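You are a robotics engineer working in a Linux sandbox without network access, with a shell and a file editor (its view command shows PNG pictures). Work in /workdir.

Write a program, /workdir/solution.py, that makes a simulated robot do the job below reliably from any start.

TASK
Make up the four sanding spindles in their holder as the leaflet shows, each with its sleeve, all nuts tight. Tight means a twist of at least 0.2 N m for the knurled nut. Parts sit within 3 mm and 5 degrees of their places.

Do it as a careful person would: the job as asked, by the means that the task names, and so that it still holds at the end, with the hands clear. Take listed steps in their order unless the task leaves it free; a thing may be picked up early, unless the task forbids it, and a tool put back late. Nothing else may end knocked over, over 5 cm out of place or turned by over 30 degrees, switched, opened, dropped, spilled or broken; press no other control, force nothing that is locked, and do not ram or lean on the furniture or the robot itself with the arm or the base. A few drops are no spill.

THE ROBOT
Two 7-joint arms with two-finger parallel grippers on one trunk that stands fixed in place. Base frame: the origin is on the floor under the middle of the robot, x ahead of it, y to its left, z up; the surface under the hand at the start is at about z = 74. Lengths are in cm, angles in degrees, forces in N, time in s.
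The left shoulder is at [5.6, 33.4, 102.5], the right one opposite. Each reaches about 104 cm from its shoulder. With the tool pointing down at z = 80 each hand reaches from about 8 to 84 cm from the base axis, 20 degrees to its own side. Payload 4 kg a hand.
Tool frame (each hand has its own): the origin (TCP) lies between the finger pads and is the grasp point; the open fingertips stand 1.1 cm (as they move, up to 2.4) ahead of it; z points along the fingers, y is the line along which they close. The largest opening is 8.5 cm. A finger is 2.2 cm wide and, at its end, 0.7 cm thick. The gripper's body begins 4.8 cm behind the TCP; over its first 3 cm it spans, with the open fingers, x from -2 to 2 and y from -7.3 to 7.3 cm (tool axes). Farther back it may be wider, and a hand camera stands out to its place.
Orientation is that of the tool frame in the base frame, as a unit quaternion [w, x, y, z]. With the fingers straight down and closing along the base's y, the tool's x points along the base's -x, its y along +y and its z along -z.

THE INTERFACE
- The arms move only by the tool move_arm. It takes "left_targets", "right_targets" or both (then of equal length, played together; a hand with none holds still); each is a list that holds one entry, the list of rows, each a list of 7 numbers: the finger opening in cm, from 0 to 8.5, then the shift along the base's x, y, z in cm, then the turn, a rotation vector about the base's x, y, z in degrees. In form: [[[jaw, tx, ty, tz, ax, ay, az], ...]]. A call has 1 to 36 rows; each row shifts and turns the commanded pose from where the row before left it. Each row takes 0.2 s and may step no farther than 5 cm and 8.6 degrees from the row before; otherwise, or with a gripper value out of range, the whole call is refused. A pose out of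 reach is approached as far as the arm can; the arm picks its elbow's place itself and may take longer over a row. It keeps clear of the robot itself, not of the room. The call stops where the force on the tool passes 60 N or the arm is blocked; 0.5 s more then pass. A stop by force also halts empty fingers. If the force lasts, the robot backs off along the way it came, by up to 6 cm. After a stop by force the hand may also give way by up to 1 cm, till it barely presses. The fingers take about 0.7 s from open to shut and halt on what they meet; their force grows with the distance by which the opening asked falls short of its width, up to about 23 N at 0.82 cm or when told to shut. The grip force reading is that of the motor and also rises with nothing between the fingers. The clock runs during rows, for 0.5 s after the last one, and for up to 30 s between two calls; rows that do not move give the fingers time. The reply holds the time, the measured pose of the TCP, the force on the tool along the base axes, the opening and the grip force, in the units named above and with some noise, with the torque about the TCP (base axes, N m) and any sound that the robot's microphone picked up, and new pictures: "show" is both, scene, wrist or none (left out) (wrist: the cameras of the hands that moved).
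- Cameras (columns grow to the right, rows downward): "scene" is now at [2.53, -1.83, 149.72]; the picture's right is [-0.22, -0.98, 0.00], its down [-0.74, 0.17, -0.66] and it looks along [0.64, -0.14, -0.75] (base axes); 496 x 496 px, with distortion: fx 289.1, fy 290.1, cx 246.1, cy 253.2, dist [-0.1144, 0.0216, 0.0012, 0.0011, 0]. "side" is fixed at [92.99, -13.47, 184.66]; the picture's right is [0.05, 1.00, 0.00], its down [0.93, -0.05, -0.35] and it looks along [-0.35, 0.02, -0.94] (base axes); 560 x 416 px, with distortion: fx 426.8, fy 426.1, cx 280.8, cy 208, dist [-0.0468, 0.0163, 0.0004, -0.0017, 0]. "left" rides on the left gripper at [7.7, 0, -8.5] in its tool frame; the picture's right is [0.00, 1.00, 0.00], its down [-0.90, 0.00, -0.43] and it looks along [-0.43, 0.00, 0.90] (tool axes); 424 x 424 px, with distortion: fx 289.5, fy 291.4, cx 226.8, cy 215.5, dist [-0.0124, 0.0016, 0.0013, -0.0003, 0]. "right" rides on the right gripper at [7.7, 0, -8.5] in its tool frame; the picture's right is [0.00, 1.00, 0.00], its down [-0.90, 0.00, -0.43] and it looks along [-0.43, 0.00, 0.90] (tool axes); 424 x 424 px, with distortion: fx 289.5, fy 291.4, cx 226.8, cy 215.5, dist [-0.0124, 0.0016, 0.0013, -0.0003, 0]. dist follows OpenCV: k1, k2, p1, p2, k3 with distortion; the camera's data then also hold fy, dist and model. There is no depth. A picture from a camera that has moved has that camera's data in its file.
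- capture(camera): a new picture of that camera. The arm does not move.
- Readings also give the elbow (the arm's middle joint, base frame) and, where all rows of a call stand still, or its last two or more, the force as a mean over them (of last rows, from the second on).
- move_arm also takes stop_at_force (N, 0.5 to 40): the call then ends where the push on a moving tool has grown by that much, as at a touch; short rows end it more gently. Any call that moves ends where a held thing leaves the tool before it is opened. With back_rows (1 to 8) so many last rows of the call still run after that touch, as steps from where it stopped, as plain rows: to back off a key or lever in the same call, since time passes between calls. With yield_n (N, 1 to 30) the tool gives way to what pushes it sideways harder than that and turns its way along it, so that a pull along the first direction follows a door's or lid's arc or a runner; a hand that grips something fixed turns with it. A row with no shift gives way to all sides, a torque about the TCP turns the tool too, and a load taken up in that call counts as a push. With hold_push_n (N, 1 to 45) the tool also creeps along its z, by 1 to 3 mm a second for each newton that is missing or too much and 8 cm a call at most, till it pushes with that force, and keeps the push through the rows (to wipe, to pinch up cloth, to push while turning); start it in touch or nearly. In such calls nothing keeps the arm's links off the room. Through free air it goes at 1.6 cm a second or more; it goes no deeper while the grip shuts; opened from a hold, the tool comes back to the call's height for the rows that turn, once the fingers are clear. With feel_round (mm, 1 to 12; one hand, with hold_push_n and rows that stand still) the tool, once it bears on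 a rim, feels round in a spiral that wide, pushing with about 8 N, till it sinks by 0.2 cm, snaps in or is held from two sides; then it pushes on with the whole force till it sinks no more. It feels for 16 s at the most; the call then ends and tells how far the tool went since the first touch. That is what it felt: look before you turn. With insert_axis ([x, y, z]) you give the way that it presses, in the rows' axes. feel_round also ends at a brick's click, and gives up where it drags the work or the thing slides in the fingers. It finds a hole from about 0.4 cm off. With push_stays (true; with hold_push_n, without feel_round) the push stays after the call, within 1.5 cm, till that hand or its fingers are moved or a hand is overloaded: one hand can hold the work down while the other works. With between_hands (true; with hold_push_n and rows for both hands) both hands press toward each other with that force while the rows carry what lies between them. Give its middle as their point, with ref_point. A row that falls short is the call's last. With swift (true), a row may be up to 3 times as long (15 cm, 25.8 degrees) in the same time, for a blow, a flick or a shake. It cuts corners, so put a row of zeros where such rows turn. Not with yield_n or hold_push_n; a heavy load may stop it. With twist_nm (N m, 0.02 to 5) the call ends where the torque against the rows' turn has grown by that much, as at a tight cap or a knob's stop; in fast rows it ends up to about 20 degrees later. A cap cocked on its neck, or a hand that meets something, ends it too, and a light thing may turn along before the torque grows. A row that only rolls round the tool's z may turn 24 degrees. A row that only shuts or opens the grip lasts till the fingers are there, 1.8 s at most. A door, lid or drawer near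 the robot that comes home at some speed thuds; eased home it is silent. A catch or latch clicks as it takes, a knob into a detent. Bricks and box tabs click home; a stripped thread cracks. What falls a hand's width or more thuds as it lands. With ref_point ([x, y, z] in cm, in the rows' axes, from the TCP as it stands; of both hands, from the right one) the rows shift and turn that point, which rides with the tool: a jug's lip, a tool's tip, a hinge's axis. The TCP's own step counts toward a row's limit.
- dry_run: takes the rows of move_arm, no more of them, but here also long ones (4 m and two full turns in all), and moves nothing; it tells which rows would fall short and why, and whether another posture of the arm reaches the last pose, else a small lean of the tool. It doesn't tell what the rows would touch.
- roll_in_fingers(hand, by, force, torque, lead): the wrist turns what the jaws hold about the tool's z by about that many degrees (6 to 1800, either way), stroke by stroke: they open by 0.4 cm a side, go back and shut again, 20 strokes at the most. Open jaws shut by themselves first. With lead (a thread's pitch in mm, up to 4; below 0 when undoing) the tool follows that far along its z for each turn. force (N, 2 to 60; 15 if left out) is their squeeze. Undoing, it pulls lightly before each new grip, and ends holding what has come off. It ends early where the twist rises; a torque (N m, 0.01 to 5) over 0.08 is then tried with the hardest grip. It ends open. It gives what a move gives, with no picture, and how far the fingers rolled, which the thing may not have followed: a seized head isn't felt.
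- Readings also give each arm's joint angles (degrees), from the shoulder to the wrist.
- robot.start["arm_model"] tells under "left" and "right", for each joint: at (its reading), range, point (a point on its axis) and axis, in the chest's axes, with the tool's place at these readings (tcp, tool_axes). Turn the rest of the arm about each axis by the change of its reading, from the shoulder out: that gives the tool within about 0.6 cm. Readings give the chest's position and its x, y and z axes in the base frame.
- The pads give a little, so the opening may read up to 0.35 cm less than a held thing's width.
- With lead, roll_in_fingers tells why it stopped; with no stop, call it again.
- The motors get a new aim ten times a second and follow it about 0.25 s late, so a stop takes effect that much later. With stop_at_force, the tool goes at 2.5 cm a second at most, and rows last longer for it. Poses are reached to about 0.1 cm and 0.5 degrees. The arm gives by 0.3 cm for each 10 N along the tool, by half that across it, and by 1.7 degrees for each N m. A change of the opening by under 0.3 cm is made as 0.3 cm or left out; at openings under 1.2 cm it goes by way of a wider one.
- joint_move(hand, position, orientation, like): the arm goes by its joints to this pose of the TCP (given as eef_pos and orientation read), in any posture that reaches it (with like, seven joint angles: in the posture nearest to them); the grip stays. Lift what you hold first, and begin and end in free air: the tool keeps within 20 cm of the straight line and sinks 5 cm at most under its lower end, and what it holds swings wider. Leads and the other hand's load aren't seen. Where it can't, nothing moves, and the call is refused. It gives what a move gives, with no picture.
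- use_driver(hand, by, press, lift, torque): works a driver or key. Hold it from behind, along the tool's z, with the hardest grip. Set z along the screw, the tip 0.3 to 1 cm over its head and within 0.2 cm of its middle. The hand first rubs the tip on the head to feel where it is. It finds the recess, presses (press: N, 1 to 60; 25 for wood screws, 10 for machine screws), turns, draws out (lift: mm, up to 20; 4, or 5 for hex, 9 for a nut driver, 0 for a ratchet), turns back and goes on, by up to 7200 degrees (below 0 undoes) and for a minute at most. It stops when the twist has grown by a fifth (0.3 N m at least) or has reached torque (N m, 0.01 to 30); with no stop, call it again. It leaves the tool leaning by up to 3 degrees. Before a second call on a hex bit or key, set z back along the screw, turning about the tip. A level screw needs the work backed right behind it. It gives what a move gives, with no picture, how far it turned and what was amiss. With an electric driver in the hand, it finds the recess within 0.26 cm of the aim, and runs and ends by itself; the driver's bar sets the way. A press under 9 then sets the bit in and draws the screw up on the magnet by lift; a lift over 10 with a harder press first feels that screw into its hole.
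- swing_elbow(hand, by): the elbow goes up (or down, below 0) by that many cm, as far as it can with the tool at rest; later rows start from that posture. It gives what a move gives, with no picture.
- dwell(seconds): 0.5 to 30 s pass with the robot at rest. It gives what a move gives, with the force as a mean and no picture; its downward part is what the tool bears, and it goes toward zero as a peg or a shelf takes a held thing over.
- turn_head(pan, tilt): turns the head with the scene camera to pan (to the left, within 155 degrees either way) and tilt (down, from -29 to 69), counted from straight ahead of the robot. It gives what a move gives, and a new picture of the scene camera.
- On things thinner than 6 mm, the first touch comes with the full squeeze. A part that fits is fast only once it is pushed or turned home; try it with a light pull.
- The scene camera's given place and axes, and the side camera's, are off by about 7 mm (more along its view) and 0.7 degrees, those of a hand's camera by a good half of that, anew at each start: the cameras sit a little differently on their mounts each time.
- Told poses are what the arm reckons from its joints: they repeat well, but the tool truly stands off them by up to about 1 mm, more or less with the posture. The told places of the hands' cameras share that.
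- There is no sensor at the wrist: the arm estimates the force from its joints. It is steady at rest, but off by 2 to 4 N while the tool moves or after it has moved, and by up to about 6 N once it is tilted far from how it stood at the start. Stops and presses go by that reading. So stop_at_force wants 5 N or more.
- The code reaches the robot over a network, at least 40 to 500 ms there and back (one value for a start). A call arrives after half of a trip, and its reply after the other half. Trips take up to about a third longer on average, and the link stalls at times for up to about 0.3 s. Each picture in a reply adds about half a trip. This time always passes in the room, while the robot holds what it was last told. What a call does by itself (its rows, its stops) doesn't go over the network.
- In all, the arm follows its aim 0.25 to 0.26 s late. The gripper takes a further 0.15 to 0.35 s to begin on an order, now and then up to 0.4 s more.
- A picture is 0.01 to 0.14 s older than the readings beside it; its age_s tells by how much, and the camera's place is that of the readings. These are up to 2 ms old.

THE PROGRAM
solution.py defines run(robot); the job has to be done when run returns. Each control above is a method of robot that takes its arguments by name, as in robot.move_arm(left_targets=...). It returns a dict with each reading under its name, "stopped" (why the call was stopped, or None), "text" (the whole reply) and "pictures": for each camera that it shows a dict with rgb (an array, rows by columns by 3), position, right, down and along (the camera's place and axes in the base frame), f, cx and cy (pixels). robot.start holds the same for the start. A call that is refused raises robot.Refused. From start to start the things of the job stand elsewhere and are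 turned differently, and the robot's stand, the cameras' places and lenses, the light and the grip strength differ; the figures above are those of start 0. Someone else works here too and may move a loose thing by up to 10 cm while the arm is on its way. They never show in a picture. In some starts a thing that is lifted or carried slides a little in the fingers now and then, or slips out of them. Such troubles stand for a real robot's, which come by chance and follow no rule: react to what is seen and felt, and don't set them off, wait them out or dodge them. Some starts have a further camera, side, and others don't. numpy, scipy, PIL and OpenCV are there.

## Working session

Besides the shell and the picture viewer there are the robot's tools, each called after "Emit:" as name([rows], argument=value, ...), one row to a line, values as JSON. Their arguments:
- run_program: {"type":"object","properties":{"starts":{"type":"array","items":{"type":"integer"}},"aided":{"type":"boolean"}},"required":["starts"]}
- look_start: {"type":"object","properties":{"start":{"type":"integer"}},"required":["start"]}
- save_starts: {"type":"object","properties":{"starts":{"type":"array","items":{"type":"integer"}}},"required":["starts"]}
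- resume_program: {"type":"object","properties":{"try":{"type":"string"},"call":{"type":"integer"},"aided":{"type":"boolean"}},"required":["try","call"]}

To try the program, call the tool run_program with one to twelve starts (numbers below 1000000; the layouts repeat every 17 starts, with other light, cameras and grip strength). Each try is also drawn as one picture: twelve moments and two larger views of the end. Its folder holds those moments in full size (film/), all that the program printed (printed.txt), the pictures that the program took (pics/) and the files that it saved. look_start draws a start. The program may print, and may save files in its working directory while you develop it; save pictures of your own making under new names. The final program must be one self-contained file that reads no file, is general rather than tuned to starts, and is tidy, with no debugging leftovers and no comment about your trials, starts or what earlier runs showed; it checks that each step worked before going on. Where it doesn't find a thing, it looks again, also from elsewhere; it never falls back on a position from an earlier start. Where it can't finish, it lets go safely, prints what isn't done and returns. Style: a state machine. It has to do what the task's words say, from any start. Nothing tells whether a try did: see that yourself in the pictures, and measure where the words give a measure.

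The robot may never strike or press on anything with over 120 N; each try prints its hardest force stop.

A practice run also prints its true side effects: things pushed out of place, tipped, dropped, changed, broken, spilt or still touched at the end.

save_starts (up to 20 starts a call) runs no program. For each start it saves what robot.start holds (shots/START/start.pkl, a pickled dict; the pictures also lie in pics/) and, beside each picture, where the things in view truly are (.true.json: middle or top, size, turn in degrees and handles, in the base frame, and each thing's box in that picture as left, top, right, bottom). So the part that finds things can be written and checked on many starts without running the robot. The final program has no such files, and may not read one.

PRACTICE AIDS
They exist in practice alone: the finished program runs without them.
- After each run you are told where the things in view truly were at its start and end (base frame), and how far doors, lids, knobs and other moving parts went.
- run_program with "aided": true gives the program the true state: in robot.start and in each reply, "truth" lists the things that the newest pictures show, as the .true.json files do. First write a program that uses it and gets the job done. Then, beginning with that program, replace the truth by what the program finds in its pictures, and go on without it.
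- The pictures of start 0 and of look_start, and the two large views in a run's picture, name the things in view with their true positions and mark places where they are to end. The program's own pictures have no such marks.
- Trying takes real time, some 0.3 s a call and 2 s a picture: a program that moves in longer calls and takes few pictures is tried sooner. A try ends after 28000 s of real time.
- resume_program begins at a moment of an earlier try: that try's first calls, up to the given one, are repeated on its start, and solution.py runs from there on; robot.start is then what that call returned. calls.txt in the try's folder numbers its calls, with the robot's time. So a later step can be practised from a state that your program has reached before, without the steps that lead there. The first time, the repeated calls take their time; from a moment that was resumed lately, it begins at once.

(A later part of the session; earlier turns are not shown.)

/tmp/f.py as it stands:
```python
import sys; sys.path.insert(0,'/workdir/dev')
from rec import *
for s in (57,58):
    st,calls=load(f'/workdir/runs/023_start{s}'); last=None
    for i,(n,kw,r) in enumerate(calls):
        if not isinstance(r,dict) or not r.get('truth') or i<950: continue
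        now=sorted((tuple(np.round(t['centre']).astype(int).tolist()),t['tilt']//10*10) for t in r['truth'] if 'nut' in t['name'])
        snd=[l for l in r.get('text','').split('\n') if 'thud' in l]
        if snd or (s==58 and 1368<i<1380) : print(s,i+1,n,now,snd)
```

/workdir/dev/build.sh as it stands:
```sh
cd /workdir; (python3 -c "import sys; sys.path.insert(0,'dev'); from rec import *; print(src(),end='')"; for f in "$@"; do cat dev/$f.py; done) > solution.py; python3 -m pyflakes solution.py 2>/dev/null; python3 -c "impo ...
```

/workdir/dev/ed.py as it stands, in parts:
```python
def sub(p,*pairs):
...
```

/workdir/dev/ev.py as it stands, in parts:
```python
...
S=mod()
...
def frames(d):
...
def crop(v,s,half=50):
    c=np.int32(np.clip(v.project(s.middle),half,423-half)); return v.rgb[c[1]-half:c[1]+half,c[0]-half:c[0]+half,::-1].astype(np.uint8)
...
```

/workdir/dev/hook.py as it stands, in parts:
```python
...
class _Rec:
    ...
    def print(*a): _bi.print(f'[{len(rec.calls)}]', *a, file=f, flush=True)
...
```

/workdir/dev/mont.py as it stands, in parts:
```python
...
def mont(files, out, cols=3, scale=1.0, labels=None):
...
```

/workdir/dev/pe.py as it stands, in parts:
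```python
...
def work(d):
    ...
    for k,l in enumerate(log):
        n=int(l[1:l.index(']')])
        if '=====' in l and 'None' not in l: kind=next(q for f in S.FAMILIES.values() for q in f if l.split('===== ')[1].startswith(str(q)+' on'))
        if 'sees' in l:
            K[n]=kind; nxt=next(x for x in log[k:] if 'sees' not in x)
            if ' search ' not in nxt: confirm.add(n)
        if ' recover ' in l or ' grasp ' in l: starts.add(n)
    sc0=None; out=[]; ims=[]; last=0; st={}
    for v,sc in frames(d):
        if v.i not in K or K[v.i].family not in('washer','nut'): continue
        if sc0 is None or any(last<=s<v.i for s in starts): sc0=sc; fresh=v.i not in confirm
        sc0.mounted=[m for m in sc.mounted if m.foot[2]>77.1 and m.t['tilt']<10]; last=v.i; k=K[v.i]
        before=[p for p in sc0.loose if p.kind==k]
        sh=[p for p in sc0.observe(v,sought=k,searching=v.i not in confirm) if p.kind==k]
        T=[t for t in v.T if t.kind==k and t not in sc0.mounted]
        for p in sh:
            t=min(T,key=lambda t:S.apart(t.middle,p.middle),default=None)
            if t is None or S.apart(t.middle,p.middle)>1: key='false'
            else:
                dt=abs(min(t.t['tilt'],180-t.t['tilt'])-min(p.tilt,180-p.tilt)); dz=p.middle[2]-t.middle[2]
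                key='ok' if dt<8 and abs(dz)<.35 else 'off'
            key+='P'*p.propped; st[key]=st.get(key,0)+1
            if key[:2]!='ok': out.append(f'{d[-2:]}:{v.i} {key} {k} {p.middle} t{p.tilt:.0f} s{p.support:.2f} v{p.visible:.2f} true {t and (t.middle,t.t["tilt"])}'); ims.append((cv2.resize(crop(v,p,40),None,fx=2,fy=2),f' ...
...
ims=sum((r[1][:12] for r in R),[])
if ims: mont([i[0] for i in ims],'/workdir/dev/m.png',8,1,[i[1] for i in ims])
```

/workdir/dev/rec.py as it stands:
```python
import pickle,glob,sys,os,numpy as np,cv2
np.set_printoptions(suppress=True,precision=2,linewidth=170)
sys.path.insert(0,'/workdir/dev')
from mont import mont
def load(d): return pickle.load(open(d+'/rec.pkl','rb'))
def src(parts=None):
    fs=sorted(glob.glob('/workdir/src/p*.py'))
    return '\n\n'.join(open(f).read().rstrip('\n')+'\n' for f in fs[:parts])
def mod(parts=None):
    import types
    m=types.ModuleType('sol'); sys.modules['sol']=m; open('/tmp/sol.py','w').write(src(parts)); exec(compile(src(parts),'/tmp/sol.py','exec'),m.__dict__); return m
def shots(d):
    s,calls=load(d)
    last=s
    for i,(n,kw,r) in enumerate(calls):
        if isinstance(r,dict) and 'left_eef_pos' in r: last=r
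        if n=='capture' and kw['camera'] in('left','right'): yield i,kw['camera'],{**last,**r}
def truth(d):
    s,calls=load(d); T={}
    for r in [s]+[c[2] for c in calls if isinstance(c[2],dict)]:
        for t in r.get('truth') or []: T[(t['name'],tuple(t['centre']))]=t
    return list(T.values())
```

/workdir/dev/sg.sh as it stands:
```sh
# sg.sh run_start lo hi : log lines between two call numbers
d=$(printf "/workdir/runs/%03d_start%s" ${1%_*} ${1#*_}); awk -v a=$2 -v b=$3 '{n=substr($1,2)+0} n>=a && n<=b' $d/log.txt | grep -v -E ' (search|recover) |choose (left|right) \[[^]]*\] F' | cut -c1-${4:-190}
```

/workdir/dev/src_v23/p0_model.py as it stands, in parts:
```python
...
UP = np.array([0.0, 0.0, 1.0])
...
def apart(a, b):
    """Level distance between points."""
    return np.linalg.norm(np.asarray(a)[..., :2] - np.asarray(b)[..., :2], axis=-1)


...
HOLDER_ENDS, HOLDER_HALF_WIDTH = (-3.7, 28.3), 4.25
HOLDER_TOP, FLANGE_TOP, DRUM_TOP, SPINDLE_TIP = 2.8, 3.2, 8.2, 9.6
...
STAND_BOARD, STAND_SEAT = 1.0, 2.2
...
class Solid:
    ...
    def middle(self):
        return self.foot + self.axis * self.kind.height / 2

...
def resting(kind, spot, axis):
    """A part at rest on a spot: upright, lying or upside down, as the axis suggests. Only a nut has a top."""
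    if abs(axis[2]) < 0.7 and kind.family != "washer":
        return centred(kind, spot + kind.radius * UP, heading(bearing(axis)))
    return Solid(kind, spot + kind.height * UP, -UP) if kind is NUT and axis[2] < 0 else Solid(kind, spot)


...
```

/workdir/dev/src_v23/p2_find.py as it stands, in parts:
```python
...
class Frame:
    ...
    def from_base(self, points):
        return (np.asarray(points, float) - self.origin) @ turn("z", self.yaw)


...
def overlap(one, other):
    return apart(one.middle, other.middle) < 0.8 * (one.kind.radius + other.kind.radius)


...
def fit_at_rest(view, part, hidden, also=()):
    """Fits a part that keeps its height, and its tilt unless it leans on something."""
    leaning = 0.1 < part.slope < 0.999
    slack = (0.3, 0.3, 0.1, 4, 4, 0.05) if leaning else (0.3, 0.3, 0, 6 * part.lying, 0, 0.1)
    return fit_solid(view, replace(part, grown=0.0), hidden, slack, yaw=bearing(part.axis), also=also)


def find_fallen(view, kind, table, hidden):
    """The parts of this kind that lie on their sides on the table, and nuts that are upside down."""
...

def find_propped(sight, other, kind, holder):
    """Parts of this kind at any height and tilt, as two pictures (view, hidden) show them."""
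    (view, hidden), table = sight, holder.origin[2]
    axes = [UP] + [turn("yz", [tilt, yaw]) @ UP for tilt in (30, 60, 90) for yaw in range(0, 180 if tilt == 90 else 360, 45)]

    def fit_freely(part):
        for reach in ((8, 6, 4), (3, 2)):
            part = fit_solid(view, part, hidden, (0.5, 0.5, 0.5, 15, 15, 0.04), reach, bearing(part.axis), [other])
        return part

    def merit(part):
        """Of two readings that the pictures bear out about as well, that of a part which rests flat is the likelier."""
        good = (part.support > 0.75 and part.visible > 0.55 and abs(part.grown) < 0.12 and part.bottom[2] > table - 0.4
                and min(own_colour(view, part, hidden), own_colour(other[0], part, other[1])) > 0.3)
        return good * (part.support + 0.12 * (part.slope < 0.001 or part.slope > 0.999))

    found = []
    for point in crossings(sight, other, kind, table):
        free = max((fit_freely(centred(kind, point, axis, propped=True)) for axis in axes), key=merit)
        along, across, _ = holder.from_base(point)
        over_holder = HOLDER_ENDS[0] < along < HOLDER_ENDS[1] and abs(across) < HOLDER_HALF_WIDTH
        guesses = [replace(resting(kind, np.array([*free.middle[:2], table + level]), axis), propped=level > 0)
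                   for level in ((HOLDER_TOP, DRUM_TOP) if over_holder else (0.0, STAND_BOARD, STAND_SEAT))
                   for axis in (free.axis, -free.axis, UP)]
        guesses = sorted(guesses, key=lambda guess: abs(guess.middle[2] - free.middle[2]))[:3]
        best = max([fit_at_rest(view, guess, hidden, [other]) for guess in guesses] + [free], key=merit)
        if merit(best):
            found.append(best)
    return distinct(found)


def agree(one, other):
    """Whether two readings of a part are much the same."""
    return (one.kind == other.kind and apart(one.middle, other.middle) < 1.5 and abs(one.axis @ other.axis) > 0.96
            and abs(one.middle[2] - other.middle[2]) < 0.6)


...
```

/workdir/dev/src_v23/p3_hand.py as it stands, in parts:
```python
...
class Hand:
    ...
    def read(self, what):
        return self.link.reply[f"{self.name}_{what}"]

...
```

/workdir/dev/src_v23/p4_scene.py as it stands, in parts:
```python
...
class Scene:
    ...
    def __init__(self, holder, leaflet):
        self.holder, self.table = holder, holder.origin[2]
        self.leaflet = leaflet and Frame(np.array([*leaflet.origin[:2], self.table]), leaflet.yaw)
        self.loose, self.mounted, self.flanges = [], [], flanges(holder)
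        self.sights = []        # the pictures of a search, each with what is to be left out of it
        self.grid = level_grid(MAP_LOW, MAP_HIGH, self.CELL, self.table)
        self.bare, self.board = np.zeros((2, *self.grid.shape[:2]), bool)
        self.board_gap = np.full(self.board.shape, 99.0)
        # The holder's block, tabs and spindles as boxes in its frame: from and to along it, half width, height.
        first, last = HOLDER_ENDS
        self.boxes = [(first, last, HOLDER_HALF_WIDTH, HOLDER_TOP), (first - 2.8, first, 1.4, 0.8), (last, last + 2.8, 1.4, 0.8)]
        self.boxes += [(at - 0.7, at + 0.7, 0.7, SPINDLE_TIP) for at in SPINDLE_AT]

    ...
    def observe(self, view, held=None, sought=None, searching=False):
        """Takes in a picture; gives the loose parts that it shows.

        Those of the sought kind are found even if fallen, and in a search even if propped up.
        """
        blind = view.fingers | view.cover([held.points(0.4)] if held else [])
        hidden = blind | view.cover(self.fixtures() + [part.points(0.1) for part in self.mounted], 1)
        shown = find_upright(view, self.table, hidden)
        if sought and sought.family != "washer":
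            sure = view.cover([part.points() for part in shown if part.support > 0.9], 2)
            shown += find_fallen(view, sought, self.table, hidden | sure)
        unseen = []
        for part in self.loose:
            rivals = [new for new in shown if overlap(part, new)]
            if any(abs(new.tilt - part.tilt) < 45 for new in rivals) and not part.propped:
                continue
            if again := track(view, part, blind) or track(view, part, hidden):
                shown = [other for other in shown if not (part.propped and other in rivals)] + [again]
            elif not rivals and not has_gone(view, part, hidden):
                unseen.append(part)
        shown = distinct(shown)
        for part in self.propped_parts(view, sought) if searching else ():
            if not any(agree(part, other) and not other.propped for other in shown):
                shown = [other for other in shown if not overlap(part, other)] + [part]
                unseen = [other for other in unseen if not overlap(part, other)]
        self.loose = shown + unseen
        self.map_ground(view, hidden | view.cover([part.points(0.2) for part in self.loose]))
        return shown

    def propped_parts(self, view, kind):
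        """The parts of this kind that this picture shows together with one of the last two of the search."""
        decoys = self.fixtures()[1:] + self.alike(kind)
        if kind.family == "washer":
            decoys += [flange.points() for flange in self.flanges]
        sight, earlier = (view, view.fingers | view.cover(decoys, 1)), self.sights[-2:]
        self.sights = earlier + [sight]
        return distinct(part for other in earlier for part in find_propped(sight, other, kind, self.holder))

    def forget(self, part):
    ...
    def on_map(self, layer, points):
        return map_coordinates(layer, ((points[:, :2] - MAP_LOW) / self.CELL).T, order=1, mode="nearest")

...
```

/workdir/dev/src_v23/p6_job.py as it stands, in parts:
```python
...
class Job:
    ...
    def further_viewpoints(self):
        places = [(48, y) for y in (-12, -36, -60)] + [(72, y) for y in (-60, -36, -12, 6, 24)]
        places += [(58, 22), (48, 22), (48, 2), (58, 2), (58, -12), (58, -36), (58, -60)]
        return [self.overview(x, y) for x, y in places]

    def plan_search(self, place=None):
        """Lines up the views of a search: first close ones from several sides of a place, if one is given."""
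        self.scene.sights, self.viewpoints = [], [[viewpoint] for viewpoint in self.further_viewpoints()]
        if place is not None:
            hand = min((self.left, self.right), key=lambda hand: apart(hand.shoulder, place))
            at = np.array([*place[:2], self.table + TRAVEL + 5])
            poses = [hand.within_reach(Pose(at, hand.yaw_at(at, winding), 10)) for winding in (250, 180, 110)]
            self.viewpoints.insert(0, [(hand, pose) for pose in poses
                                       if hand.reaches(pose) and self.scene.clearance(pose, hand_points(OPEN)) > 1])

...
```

```bash
cd /workdir; cat > /tmp/e.py <<'EOF'
import sys; sys.path.insert(0,'/workdir/dev')
from ed import sub
sub('p2_find.py',
('''def find_propped(sight, other, kind, holder):
    """Parts of this kind at any height and tilt, as two pictures (view, hidden) show them."""
    (view, hidden), table = sight, holder.origin[2]
''','''def find_propped(sight, other, kind, table, levels):
    """Parts of this kind at any height and tilt, as two pictures (view, hidden) show them.

    `levels(point)` gives the heights over the table at which something can rest flat there.
    """
    view, hidden = sight
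'''),
(('''        along, across, _ = holder.from_base(point)''','''        best = max([fit_at_rest(view, guess, hidden, [other])'''),
'''        guesses = [replace(resting(kind, np.array([*free.middle[:2], table + level]), axis), propped=level > 0)
                   for level in levels(free.middle) for axis in (free.axis, -free.axis, UP)]
        guesses = [fit_at_rest(view, guess, hidden, [other]) for guess in guesses if abs(guess.middle[2] - free.middle[2]) < 1.2]
'''))
sub('p4_scene.py',
('''        self.sights = []        # the pictures of a search, each with what is to be left out of it
''','''        self.sights = []        # the pictures of a search, each with what is to be left out of it
        self.wary = False       # whether to trust that a part is propped up where it also seems to rest plainly
'''),
('''            rivals = [new for new in shown if overlap(part, new)]
            if any(abs(new.tilt - part.tilt) < 45 for new in rivals) and not part.propped:
                continue
''','''            rivals, trusted = [new for new in shown if overlap(part, new)], part.propped and self.wary
            if not trusted and any(part.propped or abs(new.tilt - part.tilt) < 45 for new in rivals):
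                continue
'''),
('''if not (part.propped and other in rivals)] + [again]''','''if not (trusted and other in rivals)] + [again]'''),
('''            if not any(agree(part, other) and not other.propped for other in shown):
''','''            rivals = [other for other in shown + unseen if overlap(part, other)]
            if all(part.support > other.support - 0.1 if other.propped else self.wary and not agree(part, other) for other in rivals):
'''),
('''find_propped(sight, other, kind, self.holder))
''','''find_propped(sight, other, kind, self.table, self.levels))

    def levels(self, point):
        along, across, _ = self.holder.from_base(point)
        if HOLDER_ENDS[0] < along < HOLDER_ENDS[1] and abs(across) < HOLDER_HALF_WIDTH:
            return HOLDER_TOP, DRUM_TOP
        return (0.0, STAND_BOARD, STAND_SEAT) if self.on_map(self.board_gap, point[None])[0] < 1.5 else (0.0,)
'''))
sub('p6_job.py',
('''        self.scene.sights, self.viewpoints = [], [[viewpoint] for viewpoint in self.further_viewpoints()]
''','''        self.scene.sights, self.viewpoints = [], [[viewpoint] for viewpoint in self.further_viewpoints()]
        self.scene.wary = bool(self.step and len(self.step.failed) % 2)
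'''))
EOF
python3 /tmp/e.py; grep -n "def find_propped" -A36 src/p2_find.py
python3 - <<'EOF'
s=open('/workdir/dev/pe.py').read()
s=s.replace("sc0.mounted=[m","sc0.wary=len(sys.argv)>2; sc0.board_gap=np.minimum(sc0.board_gap,BG); sc0.mounted=[m")
s=s.replace("    for v,sc in frames(d):\n","    BG=None\n    for v,sc in frames(d):\n        if v.i<60:\n            if BG is None: sv=sc\n            sv.observe(v); BG=sv.board_gap\n        if sc0 is None or any(last<=s<v.i for s in starts): sc.board=sv.board.copy()\n")
open('/workdir/dev/pe.py','w').write(s)
EOF
cd dev; time python3 pe.py '023*'
```

```text
227:def find_propped(sight, other, kind, table, levels):
228-    """Parts of this kind at any height and tilt, as two pictures (view, hidden) show them.
229-
230-    `levels(point)` gives the heights over the table at which something can rest flat there.
231-    """
232-    view, hidden = sight
233-    axes = [UP] + [turn("yz", [tilt, yaw]) @ UP for tilt in (30, 60, 90) for yaw in range(0, 180 if tilt == 90 else 360, 45)]
234-
235-    def fit_freely(part):
236-        for reach in ((8, 6, 4), (3, 2)):
237-            part = fit_solid(view, part, hidden, (0.5, 0.5, 0.5, 15, 15, 0.04), reach, bearing(part.axis), [other])
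238-        return part
239-
240-    def merit(part):
241-        """Of two readings that the pictures bear out about as well, that of a part which rests flat is the likelier."""
242-        good = (part.support > 0.75 and part.visible > 0.55 and abs(part.grown) < 0.12 and part.bottom[2] > table - 0.4
243-                and min(own_colour(view, part, hidden), own_colour(other[0], part, other[1])) > 0.3)
244-        return good * (part.support + 0.12 * (part.slope < 0.001 or part.slope > 0.999))
245-
246-    found = []
247-    for point in crossings(sight, other, kind, table):
248-        free = max((fit_freely(centred(kind, point, axis, propped=True)) for axis in axes), key=merit)
249-        guesses = [replace(resting(kind, np.array([*free.middle[:2], table + level]), axis), propped=level > 0)
250-                   for level in levels(free.middle) for axis in (free.axis, -free.axis, UP)]
251-        guesses = [fit_at_rest(view, guess, hidden, [other]) for guess in guesses if abs(guess.middle[2] - free.middle[2]) < 1.2]
252-        best = max([fit_at_rest(view, guess, hidden, [other]) for guess in guesses] + [free], key=merit)
253-        if merit(best):
254-            found.append(best)
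255-    return distinct(found)
256-
257-
258-def agree(one, other):
259-    """Whether two readings of a part are much the same."""
260-    return (one.kind == other.kind and apart(one.middle, other.middle) < 1.5 and abs(one.axis @ other.axis) > 0.96
261-            and abs(one.middle[2] - other.middle[2]) < 0.6)
262-
263-
{'ok': 65, 'okP': 47, 'blocked': 6, 'false': 1, 'lost': 1, 'offP': 2}
51:620 false small washer [26.87 -1.3  74.17] t0 s0.71 v1.00 true (array([64.9, -1.4, 76.9]), 0)
51:622 lost small washer [26.87 -1.3  74.17] t0
51:1233 offP nut [60.59 -5.44 77.84] t10 s1.00 v1.00 true (array([60.6, -5.4, 77.5]), 0)
51:1235 offP nut [60.58 -5.42 77.84] t9 s0.97 v1.00 true (array([60.6, -5.4, 77.5]), 0)
{'ok': 132, 'okP': 63, 'false': 7, 'lost': 4, 'blocked': 6, 'off': 5, 'offP': 13}
53:676 false medium washer [ 39.06 -22.1   74.14] t0 s1.00 v1.00 true None
53:678 false medium washer [ 39.05 -22.13  74.14] t0 s0.95 v1.00 true None
53:808 lost large washer [ 55.81 -17.91  76.94] t0
53:900 off large washer [54.28  9.08 76.34] t0 s1.00 v1.00 true (array([54.1,  8.8, 74.8]), 163)
53:903 off large washer [54.34  8.73 76.34] t0 s1.00 v1.00 true (array([54.1,  8.8, 74.8]), 163)
53:907 off large washer [54.09  8.57 76.34] t0 s1.00 v1.00 true (array([54.1,  8.8, 74.8]), 163)
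53:910 off large washer [54.53  8.8  76.34] t0 s1.00 v1.00 true (array([54.1,  8.8, 74.8]), 163)
53:912 lost large washer [54.53  8.8  76.34] t0
53:925 false large washer [54.44  7.45 74.14] t0 s0.91 v1.00 true None
53:934 false large washer [54.45  7.47 74.14] t0 s0.86 v1.00 true None
53:937 false large washer [54.51  7.44 74.14] t0 s0.86 v1.00 true None
53:942 false large washer [54.47  7.43 74.14] t0 s0.94 v1.00 true None
53:944 false large washer [54.49  7.47 74.14] t0 s0.76 v1.00 true None
53:1246 offP nut [ 52.   -29.05  83.38] t15 s0.94 v0.61 true (array([ 52. , -29.1,  83.2]), 0)
{'ok': 118, 'okP': 44, 'offP': 3, 'falseP': 1}
57:393 offP small washer [ 66.65 -15.26  77.12] t9 s1.00 v0.57 true (array([ 66.7, -15.2,  76.9]), 180)
57:396 offP small washer [ 66.7  -15.3   77.12] t9 s1.00 v1.00 true (array([ 66.7, -15.2,  76.9]), 180)
57:902 falseP large washer [ 62.78 -21.96  80.87] t46 s0.84 v0.59 true (array([ 61.9, -27.4,  79.2]), 79)
57:1378 offP nut [ 59.49 -26.28  78.28] t25 s0.88 v0.75 true (array([ 59.3, -26.4,  77.5]), 0)
{'ok': 155, 'okP': 94, 'blocked': 19, 'off': 5, 'offP': 16, 'lost': 15}
58:626 off medium washer [66.03  0.95 76.32] t0 s0.95 v1.00 true (array([65.9,  0.8, 75.1]), 0)
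58:629 off medium washer [66.04  0.65 76.32] t0 s1.00 v1.00 true (array([65.9,  0.8, 75.1]), 0)
58:632 off medium washer [65.81  0.49 76.32] t0 s1.00 v1.00 true (array([65.9,  0.8, 75.1]), 0)
58:634 off medium washer [66.12  0.56 76.32] t0 s1.00 v1.00 true (array([65.9,  0.8, 75.1]), 0)
58:636 off medium washer [66.29  0.44 76.32] t0 s0.91 v1.00 true (array([65.9,  0.8, 75.1]), 0)
58:1304 offP nut [ 65.88 -14.18  77.87] t11 s1.00 v1.00 true (array([ 65.9, -14.1,  77.5]), 0)
58:1714 offP nut [ 61.81 -30.88  78.02] t28 s0.91 v0.97 true (array([ 61.9, -30.8,  77.5]), 0)
58:1767 lost nut [ 61.86 -30.88  77.52] t0
58:1780 lost nut [ 61.88 -30.9   77.52] t0
58:1843 lost nut [ 61.9  -30.9   77.52] t0
58:1898 offP nut [ 62.23 -31.23  78.93] t96 s0.84 v0.97 true (array([ 62.6, -31.1,  78.2]), 90)
58:1901 offP nut [ 62.71 -31.13  78.51] t81 s1.00 v0.91 true (array([ 62.6, -31.1,  78.2]), 90)
58:1904 lost nut [ 62.71 -31.13  78.51] t81
58:1919 offP nut [ 62.24 -31.14  78.61] t87 s1.00 v0.93 true (array([ 62.6, -31.1,  78.2]), 90)
real	4m19.046s
user	7m30.534s
sys	0m3.191s
```

```bash
cd /workdir/dev; time python3 pe.py '023*' w | cut -c1-150
```

```text
{'ok': 64, 'okP': 47, 'blocked': 6, 'false': 1, 'lost': 1, 'off': 1, 'offP': 2}
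51:620 false small washer [26.87 -1.3  74.17] t0 s0.71 v1.00 true (array([64.9, -1.4, 76.9]), 0)
51:622 lost small washer [26.87 -1.3  74.17] t0
51:1047 off nut [52.44 28.82 75.37] t90 s1.00 v0.94 true (array([52.6, 29.6, 74.7]), 0)
51:1233 offP nut [60.59 -5.44 77.84] t10 s1.00 v1.00 true (array([60.6, -5.4, 77.5]), 0)
51:1235 offP nut [60.58 -5.42 77.84] t9 s0.97 v1.00 true (array([60.6, -5.4, 77.5]), 0)
{'ok': 131, 'okP': 63, 'false': 7, 'offP': 16, 'lost': 4, 'blocked': 6, 'off': 3}
53:676 false medium washer [ 39.06 -22.1   74.14] t0 s1.00 v1.00 true None
53:678 false medium washer [ 39.05 -22.13  74.14] t0 s0.95 v1.00 true None
53:705 offP medium washer [ 45.9  -19.22  74.92] t3 s0.95 v1.00 true (array([ 45.7, -19.2,  74.1]), 0)
53:808 lost large washer [ 55.81 -17.91  76.94] t0
53:900 off large washer [54.28  9.08 76.34] t0 s1.00 v1.00 true (array([54.1,  8.8, 74.8]), 163)
53:903 off large washer [53.96  8.88 74.14] t0 s0.91 v1.00 true (array([54.1,  8.8, 74.8]), 163)
53:907 offP large washer [54.14  8.82 75.14] t0 s0.94 v1.00 true (array([54.1,  8.8, 74.8]), 163)
53:910 offP large washer [54.15  8.82 75.14] t0 s1.00 v1.00 true (array([54.1,  8.8, 74.8]), 163)
53:912 lost large washer [54.15  8.82 75.14] t0
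53:925 false large washer [54.44  7.45 74.14] t0 s0.91 v1.00 true None
53:934 false large washer [54.45  7.47 74.14] t0 s0.86 v1.00 true None
53:937 false large washer [54.51  7.44 74.14] t0 s0.86 v1.00 true None
53:942 false large washer [54.47  7.43 74.14] t0 s0.94 v1.00 true None
53:944 false large washer [54.49  7.47 74.14] t0 s0.76 v1.00 true None
{'ok': 113, 'okP': 44, 'offP': 14, 'falseP': 1}
57:393 offP small washer [ 66.65 -15.26  77.12] t9 s1.00 v0.57 true (array([ 66.7, -15.2,  76.9]), 180)
57:396 offP small washer [ 66.7  -15.3   77.12] t9 s1.00 v1.00 true (array([ 66.7, -15.2,  76.9]), 180)
57:902 falseP large washer [ 62.78 -21.96  80.87] t46 s0.84 v0.59 true (array([ 61.9, -27.4,  79.2]), 79)
57:993 offP nut [ 68.64 -10.65  75.99] t92 s0.89 v0.95 true (array([ 68.7, -10.6,  75.4]), 90)
57:1197 offP nut [48.76 -5.49 75.98] t95 s0.95 v0.99 true (array([48.9, -5.5, 75.4]), 90)
57:1202 offP nut [49.03 -5.51 75.97] t91 s0.96 v1.00 true (array([48.9, -5.5, 75.4]), 90)
57:1213 offP nut [48.78 -5.47 76.  ] t96 s0.84 v1.00 true (array([48.9, -5.5, 75.4]), 90)
57:1219 offP nut [48.6  -5.57 75.98] t93 s0.95 v0.80 true (array([48.9, -5.5, 75.4]), 90)
57:1242 offP nut [48.79 -5.46 76.01] t95 s0.96 v0.91 true (array([48.9, -5.5, 75.4]), 90)
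57:1244 offP nut [49.   -5.54 76.01] t91 s1.00 v1.00 true (array([48.9, -5.5, 75.4]), 90)
57:1307 offP nut [48.79 -5.5  75.98] t94 s0.89 v0.95 true (array([48.9, -5.5, 75.4]), 90)
57:1312 offP nut [48.95 -5.54 75.97] t94 s0.90 v1.00 true (array([48.9, -5.5, 75.4]), 90)
57:1324 offP nut [48.78 -5.47 76.  ] t96 s0.81 v1.00 true (array([48.9, -5.5, 75.4]), 90)
57:1330 offP nut [48.62 -5.64 75.99] t93 s0.92 v0.81 true (array([48.9, -5.5, 75.4]), 90)
{'ok': 149, 'okP': 98, 'blocked': 19, 'offP': 22, 'off': 1, 'lost': 15}
58:413 offP small washer [ 57.15 -34.03  74.2 ] t22 s0.80 v1.00 true (array([ 57.1, -34. ,  74.1]), 0)
58:416 offP small washer [ 57.33 -34.03  74.37] t16 s0.80 v1.00 true (array([ 57.1, -34. ,  74.1]), 0)
58:418 offP small washer [ 57.17 -34.04  74.28] t11 s0.78 v1.00 true (array([ 57.1, -34. ,  74.1]), 0)
58:420 offP small washer [ 57.17 -34.05  74.28] t11 s0.79 v1.00 true (array([ 57.1, -34. ,  74.1]), 0)
58:626 off medium washer [66.03  0.95 76.32] t0 s0.95 v1.00 true (array([65.9,  0.8, 75.1]), 0)
58:999 offP nut [ 53.67 -17.35  74.87] t22 s0.96 v1.00 true (array([ 53.4, -17.2,  74.7]), 180)
58:1001 offP nut [ 53.98 -17.17  74.82] t17 s0.78 v0.80 true (array([ 53.4, -17.2,  74.7]), 180)
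58:1304 offP nut [ 65.88 -14.18  77.87] t11 s1.00 v1.00 true (array([ 65.9, -14.1,  77.5]), 0)
58:1714 offP nut [ 61.81 -30.88  78.02] t28 s0.91 v0.97 true (array([ 61.9, -30.8,  77.5]), 0)
58:1767 lost nut [ 61.86 -30.88  77.52] t0
58:1780 lost nut [ 61.88 -30.9   77.52] t0
58:1843 lost nut [ 61.9  -30.9   77.52] t0
58:1898 offP nut [ 62.23 -31.23  78.93] t96 s0.84 v0.97 true (array([ 62.6, -31.1,  78.2]), 90)
58:1901 offP nut [ 62.71 -31.13  78.51] t81 s1.00 v0.91 true (array([ 62.6, -31.1,  78.2]), 90)
real	4m30.111s
user	7m46.720s
sys	0m3.036s
```

```bash
cd /workdir/dev; sh sg.sh 23_57 1180 1205 | cut -c1-200; cat > /tmp/t.py <<'EOF'
import sys; sys.path.insert(0,'/workdir/dev')
from ev import *
vs=[(v,sc) for v,sc in frames('/workdir/runs/023_start57') if 1185<=v.i<=1203]
ims=[]
for v,sc in vs:
    t=min([t for t in v.T if t.kind is S.NUT],key=lambda t:S.apart(t.middle,[48.9,-5.5]),default=None)
    if t is None: continue
    f=[p for p in S.find_fallen(v,S.NUT,sc.table,v.fingers) if S.apart(p.middle,t.middle)<2]
    print(v.i,v.eye.round(1),t.t,[(p.middle.round(2),p.axis.round(2),round(p.support,2),round(p.grown,2)) for p in f])
    ims.append((cv2.resize(crop(v,t,30),None,fx=4,fy=4),str(v.i)))
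mont([i[0] for i in ims],'/workdir/dev/m.png',4,1,[i[1] for i in ims])
EOF
python3 /tmp/t.py | cut -c1-420
```

```text
[1186]    let go at 0.02 F[2.7, 0.8, 2.5]
[1188] t2276 set_down right [49.53 -5.67 91.01] F[3.8, 1.1, 0.4]
[1188] t2276 choose right [48.37 -6.47 75.32] w180 l-30 c0.0
[1190]    sees ['[48.77 -5.6  75.32] t90 y12 s1.00']
[1190] nut on the small spindle: the part is not as it was seen
[1193]    sees ['[48.77 -5.59 75.32] t90 y12 s1.00']
[1195]    sees ['[48.68 -5.6  75.32] t90 y13 s0.99']
[1197]    sees ['[ 59.19 -26.49  77.51] t12 y33 P s0.89', '[48.76 -5.48 75.99] t95 y11 P s0.96']
[1197] t2289 choose left [48.03 -5.62 76.06] w233 l0 c2.7
[1202]    sees ['[48.84 -5.56 75.32] t90 y15 s1.00']
[1202] nut on the small spindle: the part is not as it was seen
1190 [59.3  0.6 95.2] {'name': 'knurled nut', 'centre': [48.9, -5.5, 75.4], 'size': [2.7, 2.7, 1.5], 'yaw': 104.0, 'tilt': 90, 'foot_top_z': [73.8, 76.9]} [(array([48.77, -5.6 , 75.33]), array([0.98, 0.21, 0.  ]), np.float64(1.0), np.float64(0.02))]
1193 [ 54.   -9.8 105.8] {'name': 'knurled nut', 'centre': [48.9, -5.5, 75.4], 'size': [2.7, 2.7, 1.5], 'yaw': 104.0, 'tilt': 90, 'foot_top_z': [73.8, 76.9]} [(array([48.77, -5.59, 75.33]), array([0.98, 0.2 , 0.  ]), np.float64(1.0), np.float64(0.05))]
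1195 [ 54.2  -2.7 105.7] {'name': 'knurled nut', 'centre': [48.9, -5.5, 75.4], 'size': [2.7, 2.7, 1.5], 'yaw': 104.0, 'tilt': 90, 'foot_top_z': [73.8, 76.9]} []
1197 [ 47.6  -0.  105.8] {'name': 'knurled nut', 'centre': [48.9, -5.5, 75.4], 'size': [2.7, 2.7, 1.5], 'yaw': 104.0, 'tilt': 90, 'foot_top_z': [73.8, 76.9]} []
1202 [ 56.7  -4.  100.3] {'name': 'knurled nut', 'centre': [48.9, -5.5, 75.4], 'size': [2.7, 2.7, 1.5], 'yaw': 104.0, 'tilt': 90, 'foot_top_z': [73.8, 76.9]} [(array([48.84, -5.56, 75.33]), array([0.97, 0.25, 0.  ]), np.float64(1.0), np.float64(0.03))]
```

View /workdir/dev/m.png

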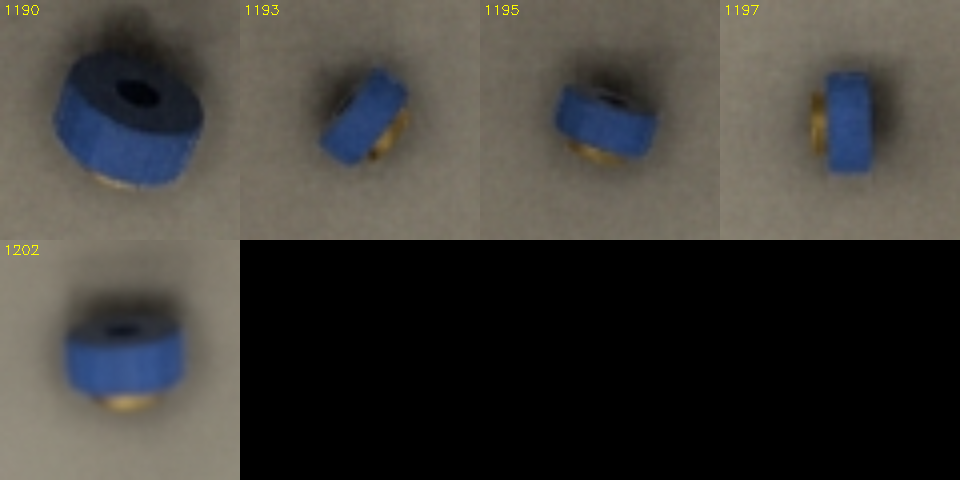

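```bash
cd /workdir/dev; sh sg.sh 23_57 1150 1190 | cut -c1-200
```

```text
[1150]    sees ['[ 59.13 -26.57  77.31] t29 y70 P s0.96']
[1150] nut on the small spindle: the part is not as it was seen
[1152] t2210 choose right [ 59.   -26.91  76.66] w100 l0 c6.7
[1155]    sees ['[ 59.25 -26.67  77.31] t29 y70 P s0.84']
[1157]    sees ['[ 59.41 -26.72  77.3 ] t46 y128 P s0.94']
[1157] nut on the small spindle: the part is not as it was seen
[1162]    sees []
[1164]    sees ['[ 68.66 -10.69  75.32] t90 y-0 s0.90', '[ 59.17 -26.44  77.19] t7 y19 P s1.00']
[1167]    sees ['[ 59.21 -26.52  77.51] t12 y33 P s1.00']
[1167] t2237 choose right [ 67.91 -10.69  75.32] w182 l0 c7.6
[1169]    sees ['[ 68.51 -10.68  75.32] t90 y-5 s0.85']
[1171]    sees ['[ 68.59 -10.7   75.32] t90 y-7 s0.93']
[1171] t2247 approach right [ 69.05 -10.46  81.66] F[4.9, 1.1, 2.6]
[1179] nut on the small spindle: the part does not sit in the fingers as it should
[1186]    let go at 0.02 F[2.7, 0.8, 2.5]
[1188] t2276 set_down right [49.53 -5.67 91.01] F[3.8, 1.1, 0.4]
[1188] t2276 choose right [48.37 -6.47 75.32] w180 l-30 c0.0
[1190]    sees ['[48.77 -5.6  75.32] t90 y12 s1.00']
[1190] nut on the small spindle: the part is not as it was seen
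```

```bash
cd /workdir; sh dev/build.sh trace hook
```

```text
1823 solution.py
```

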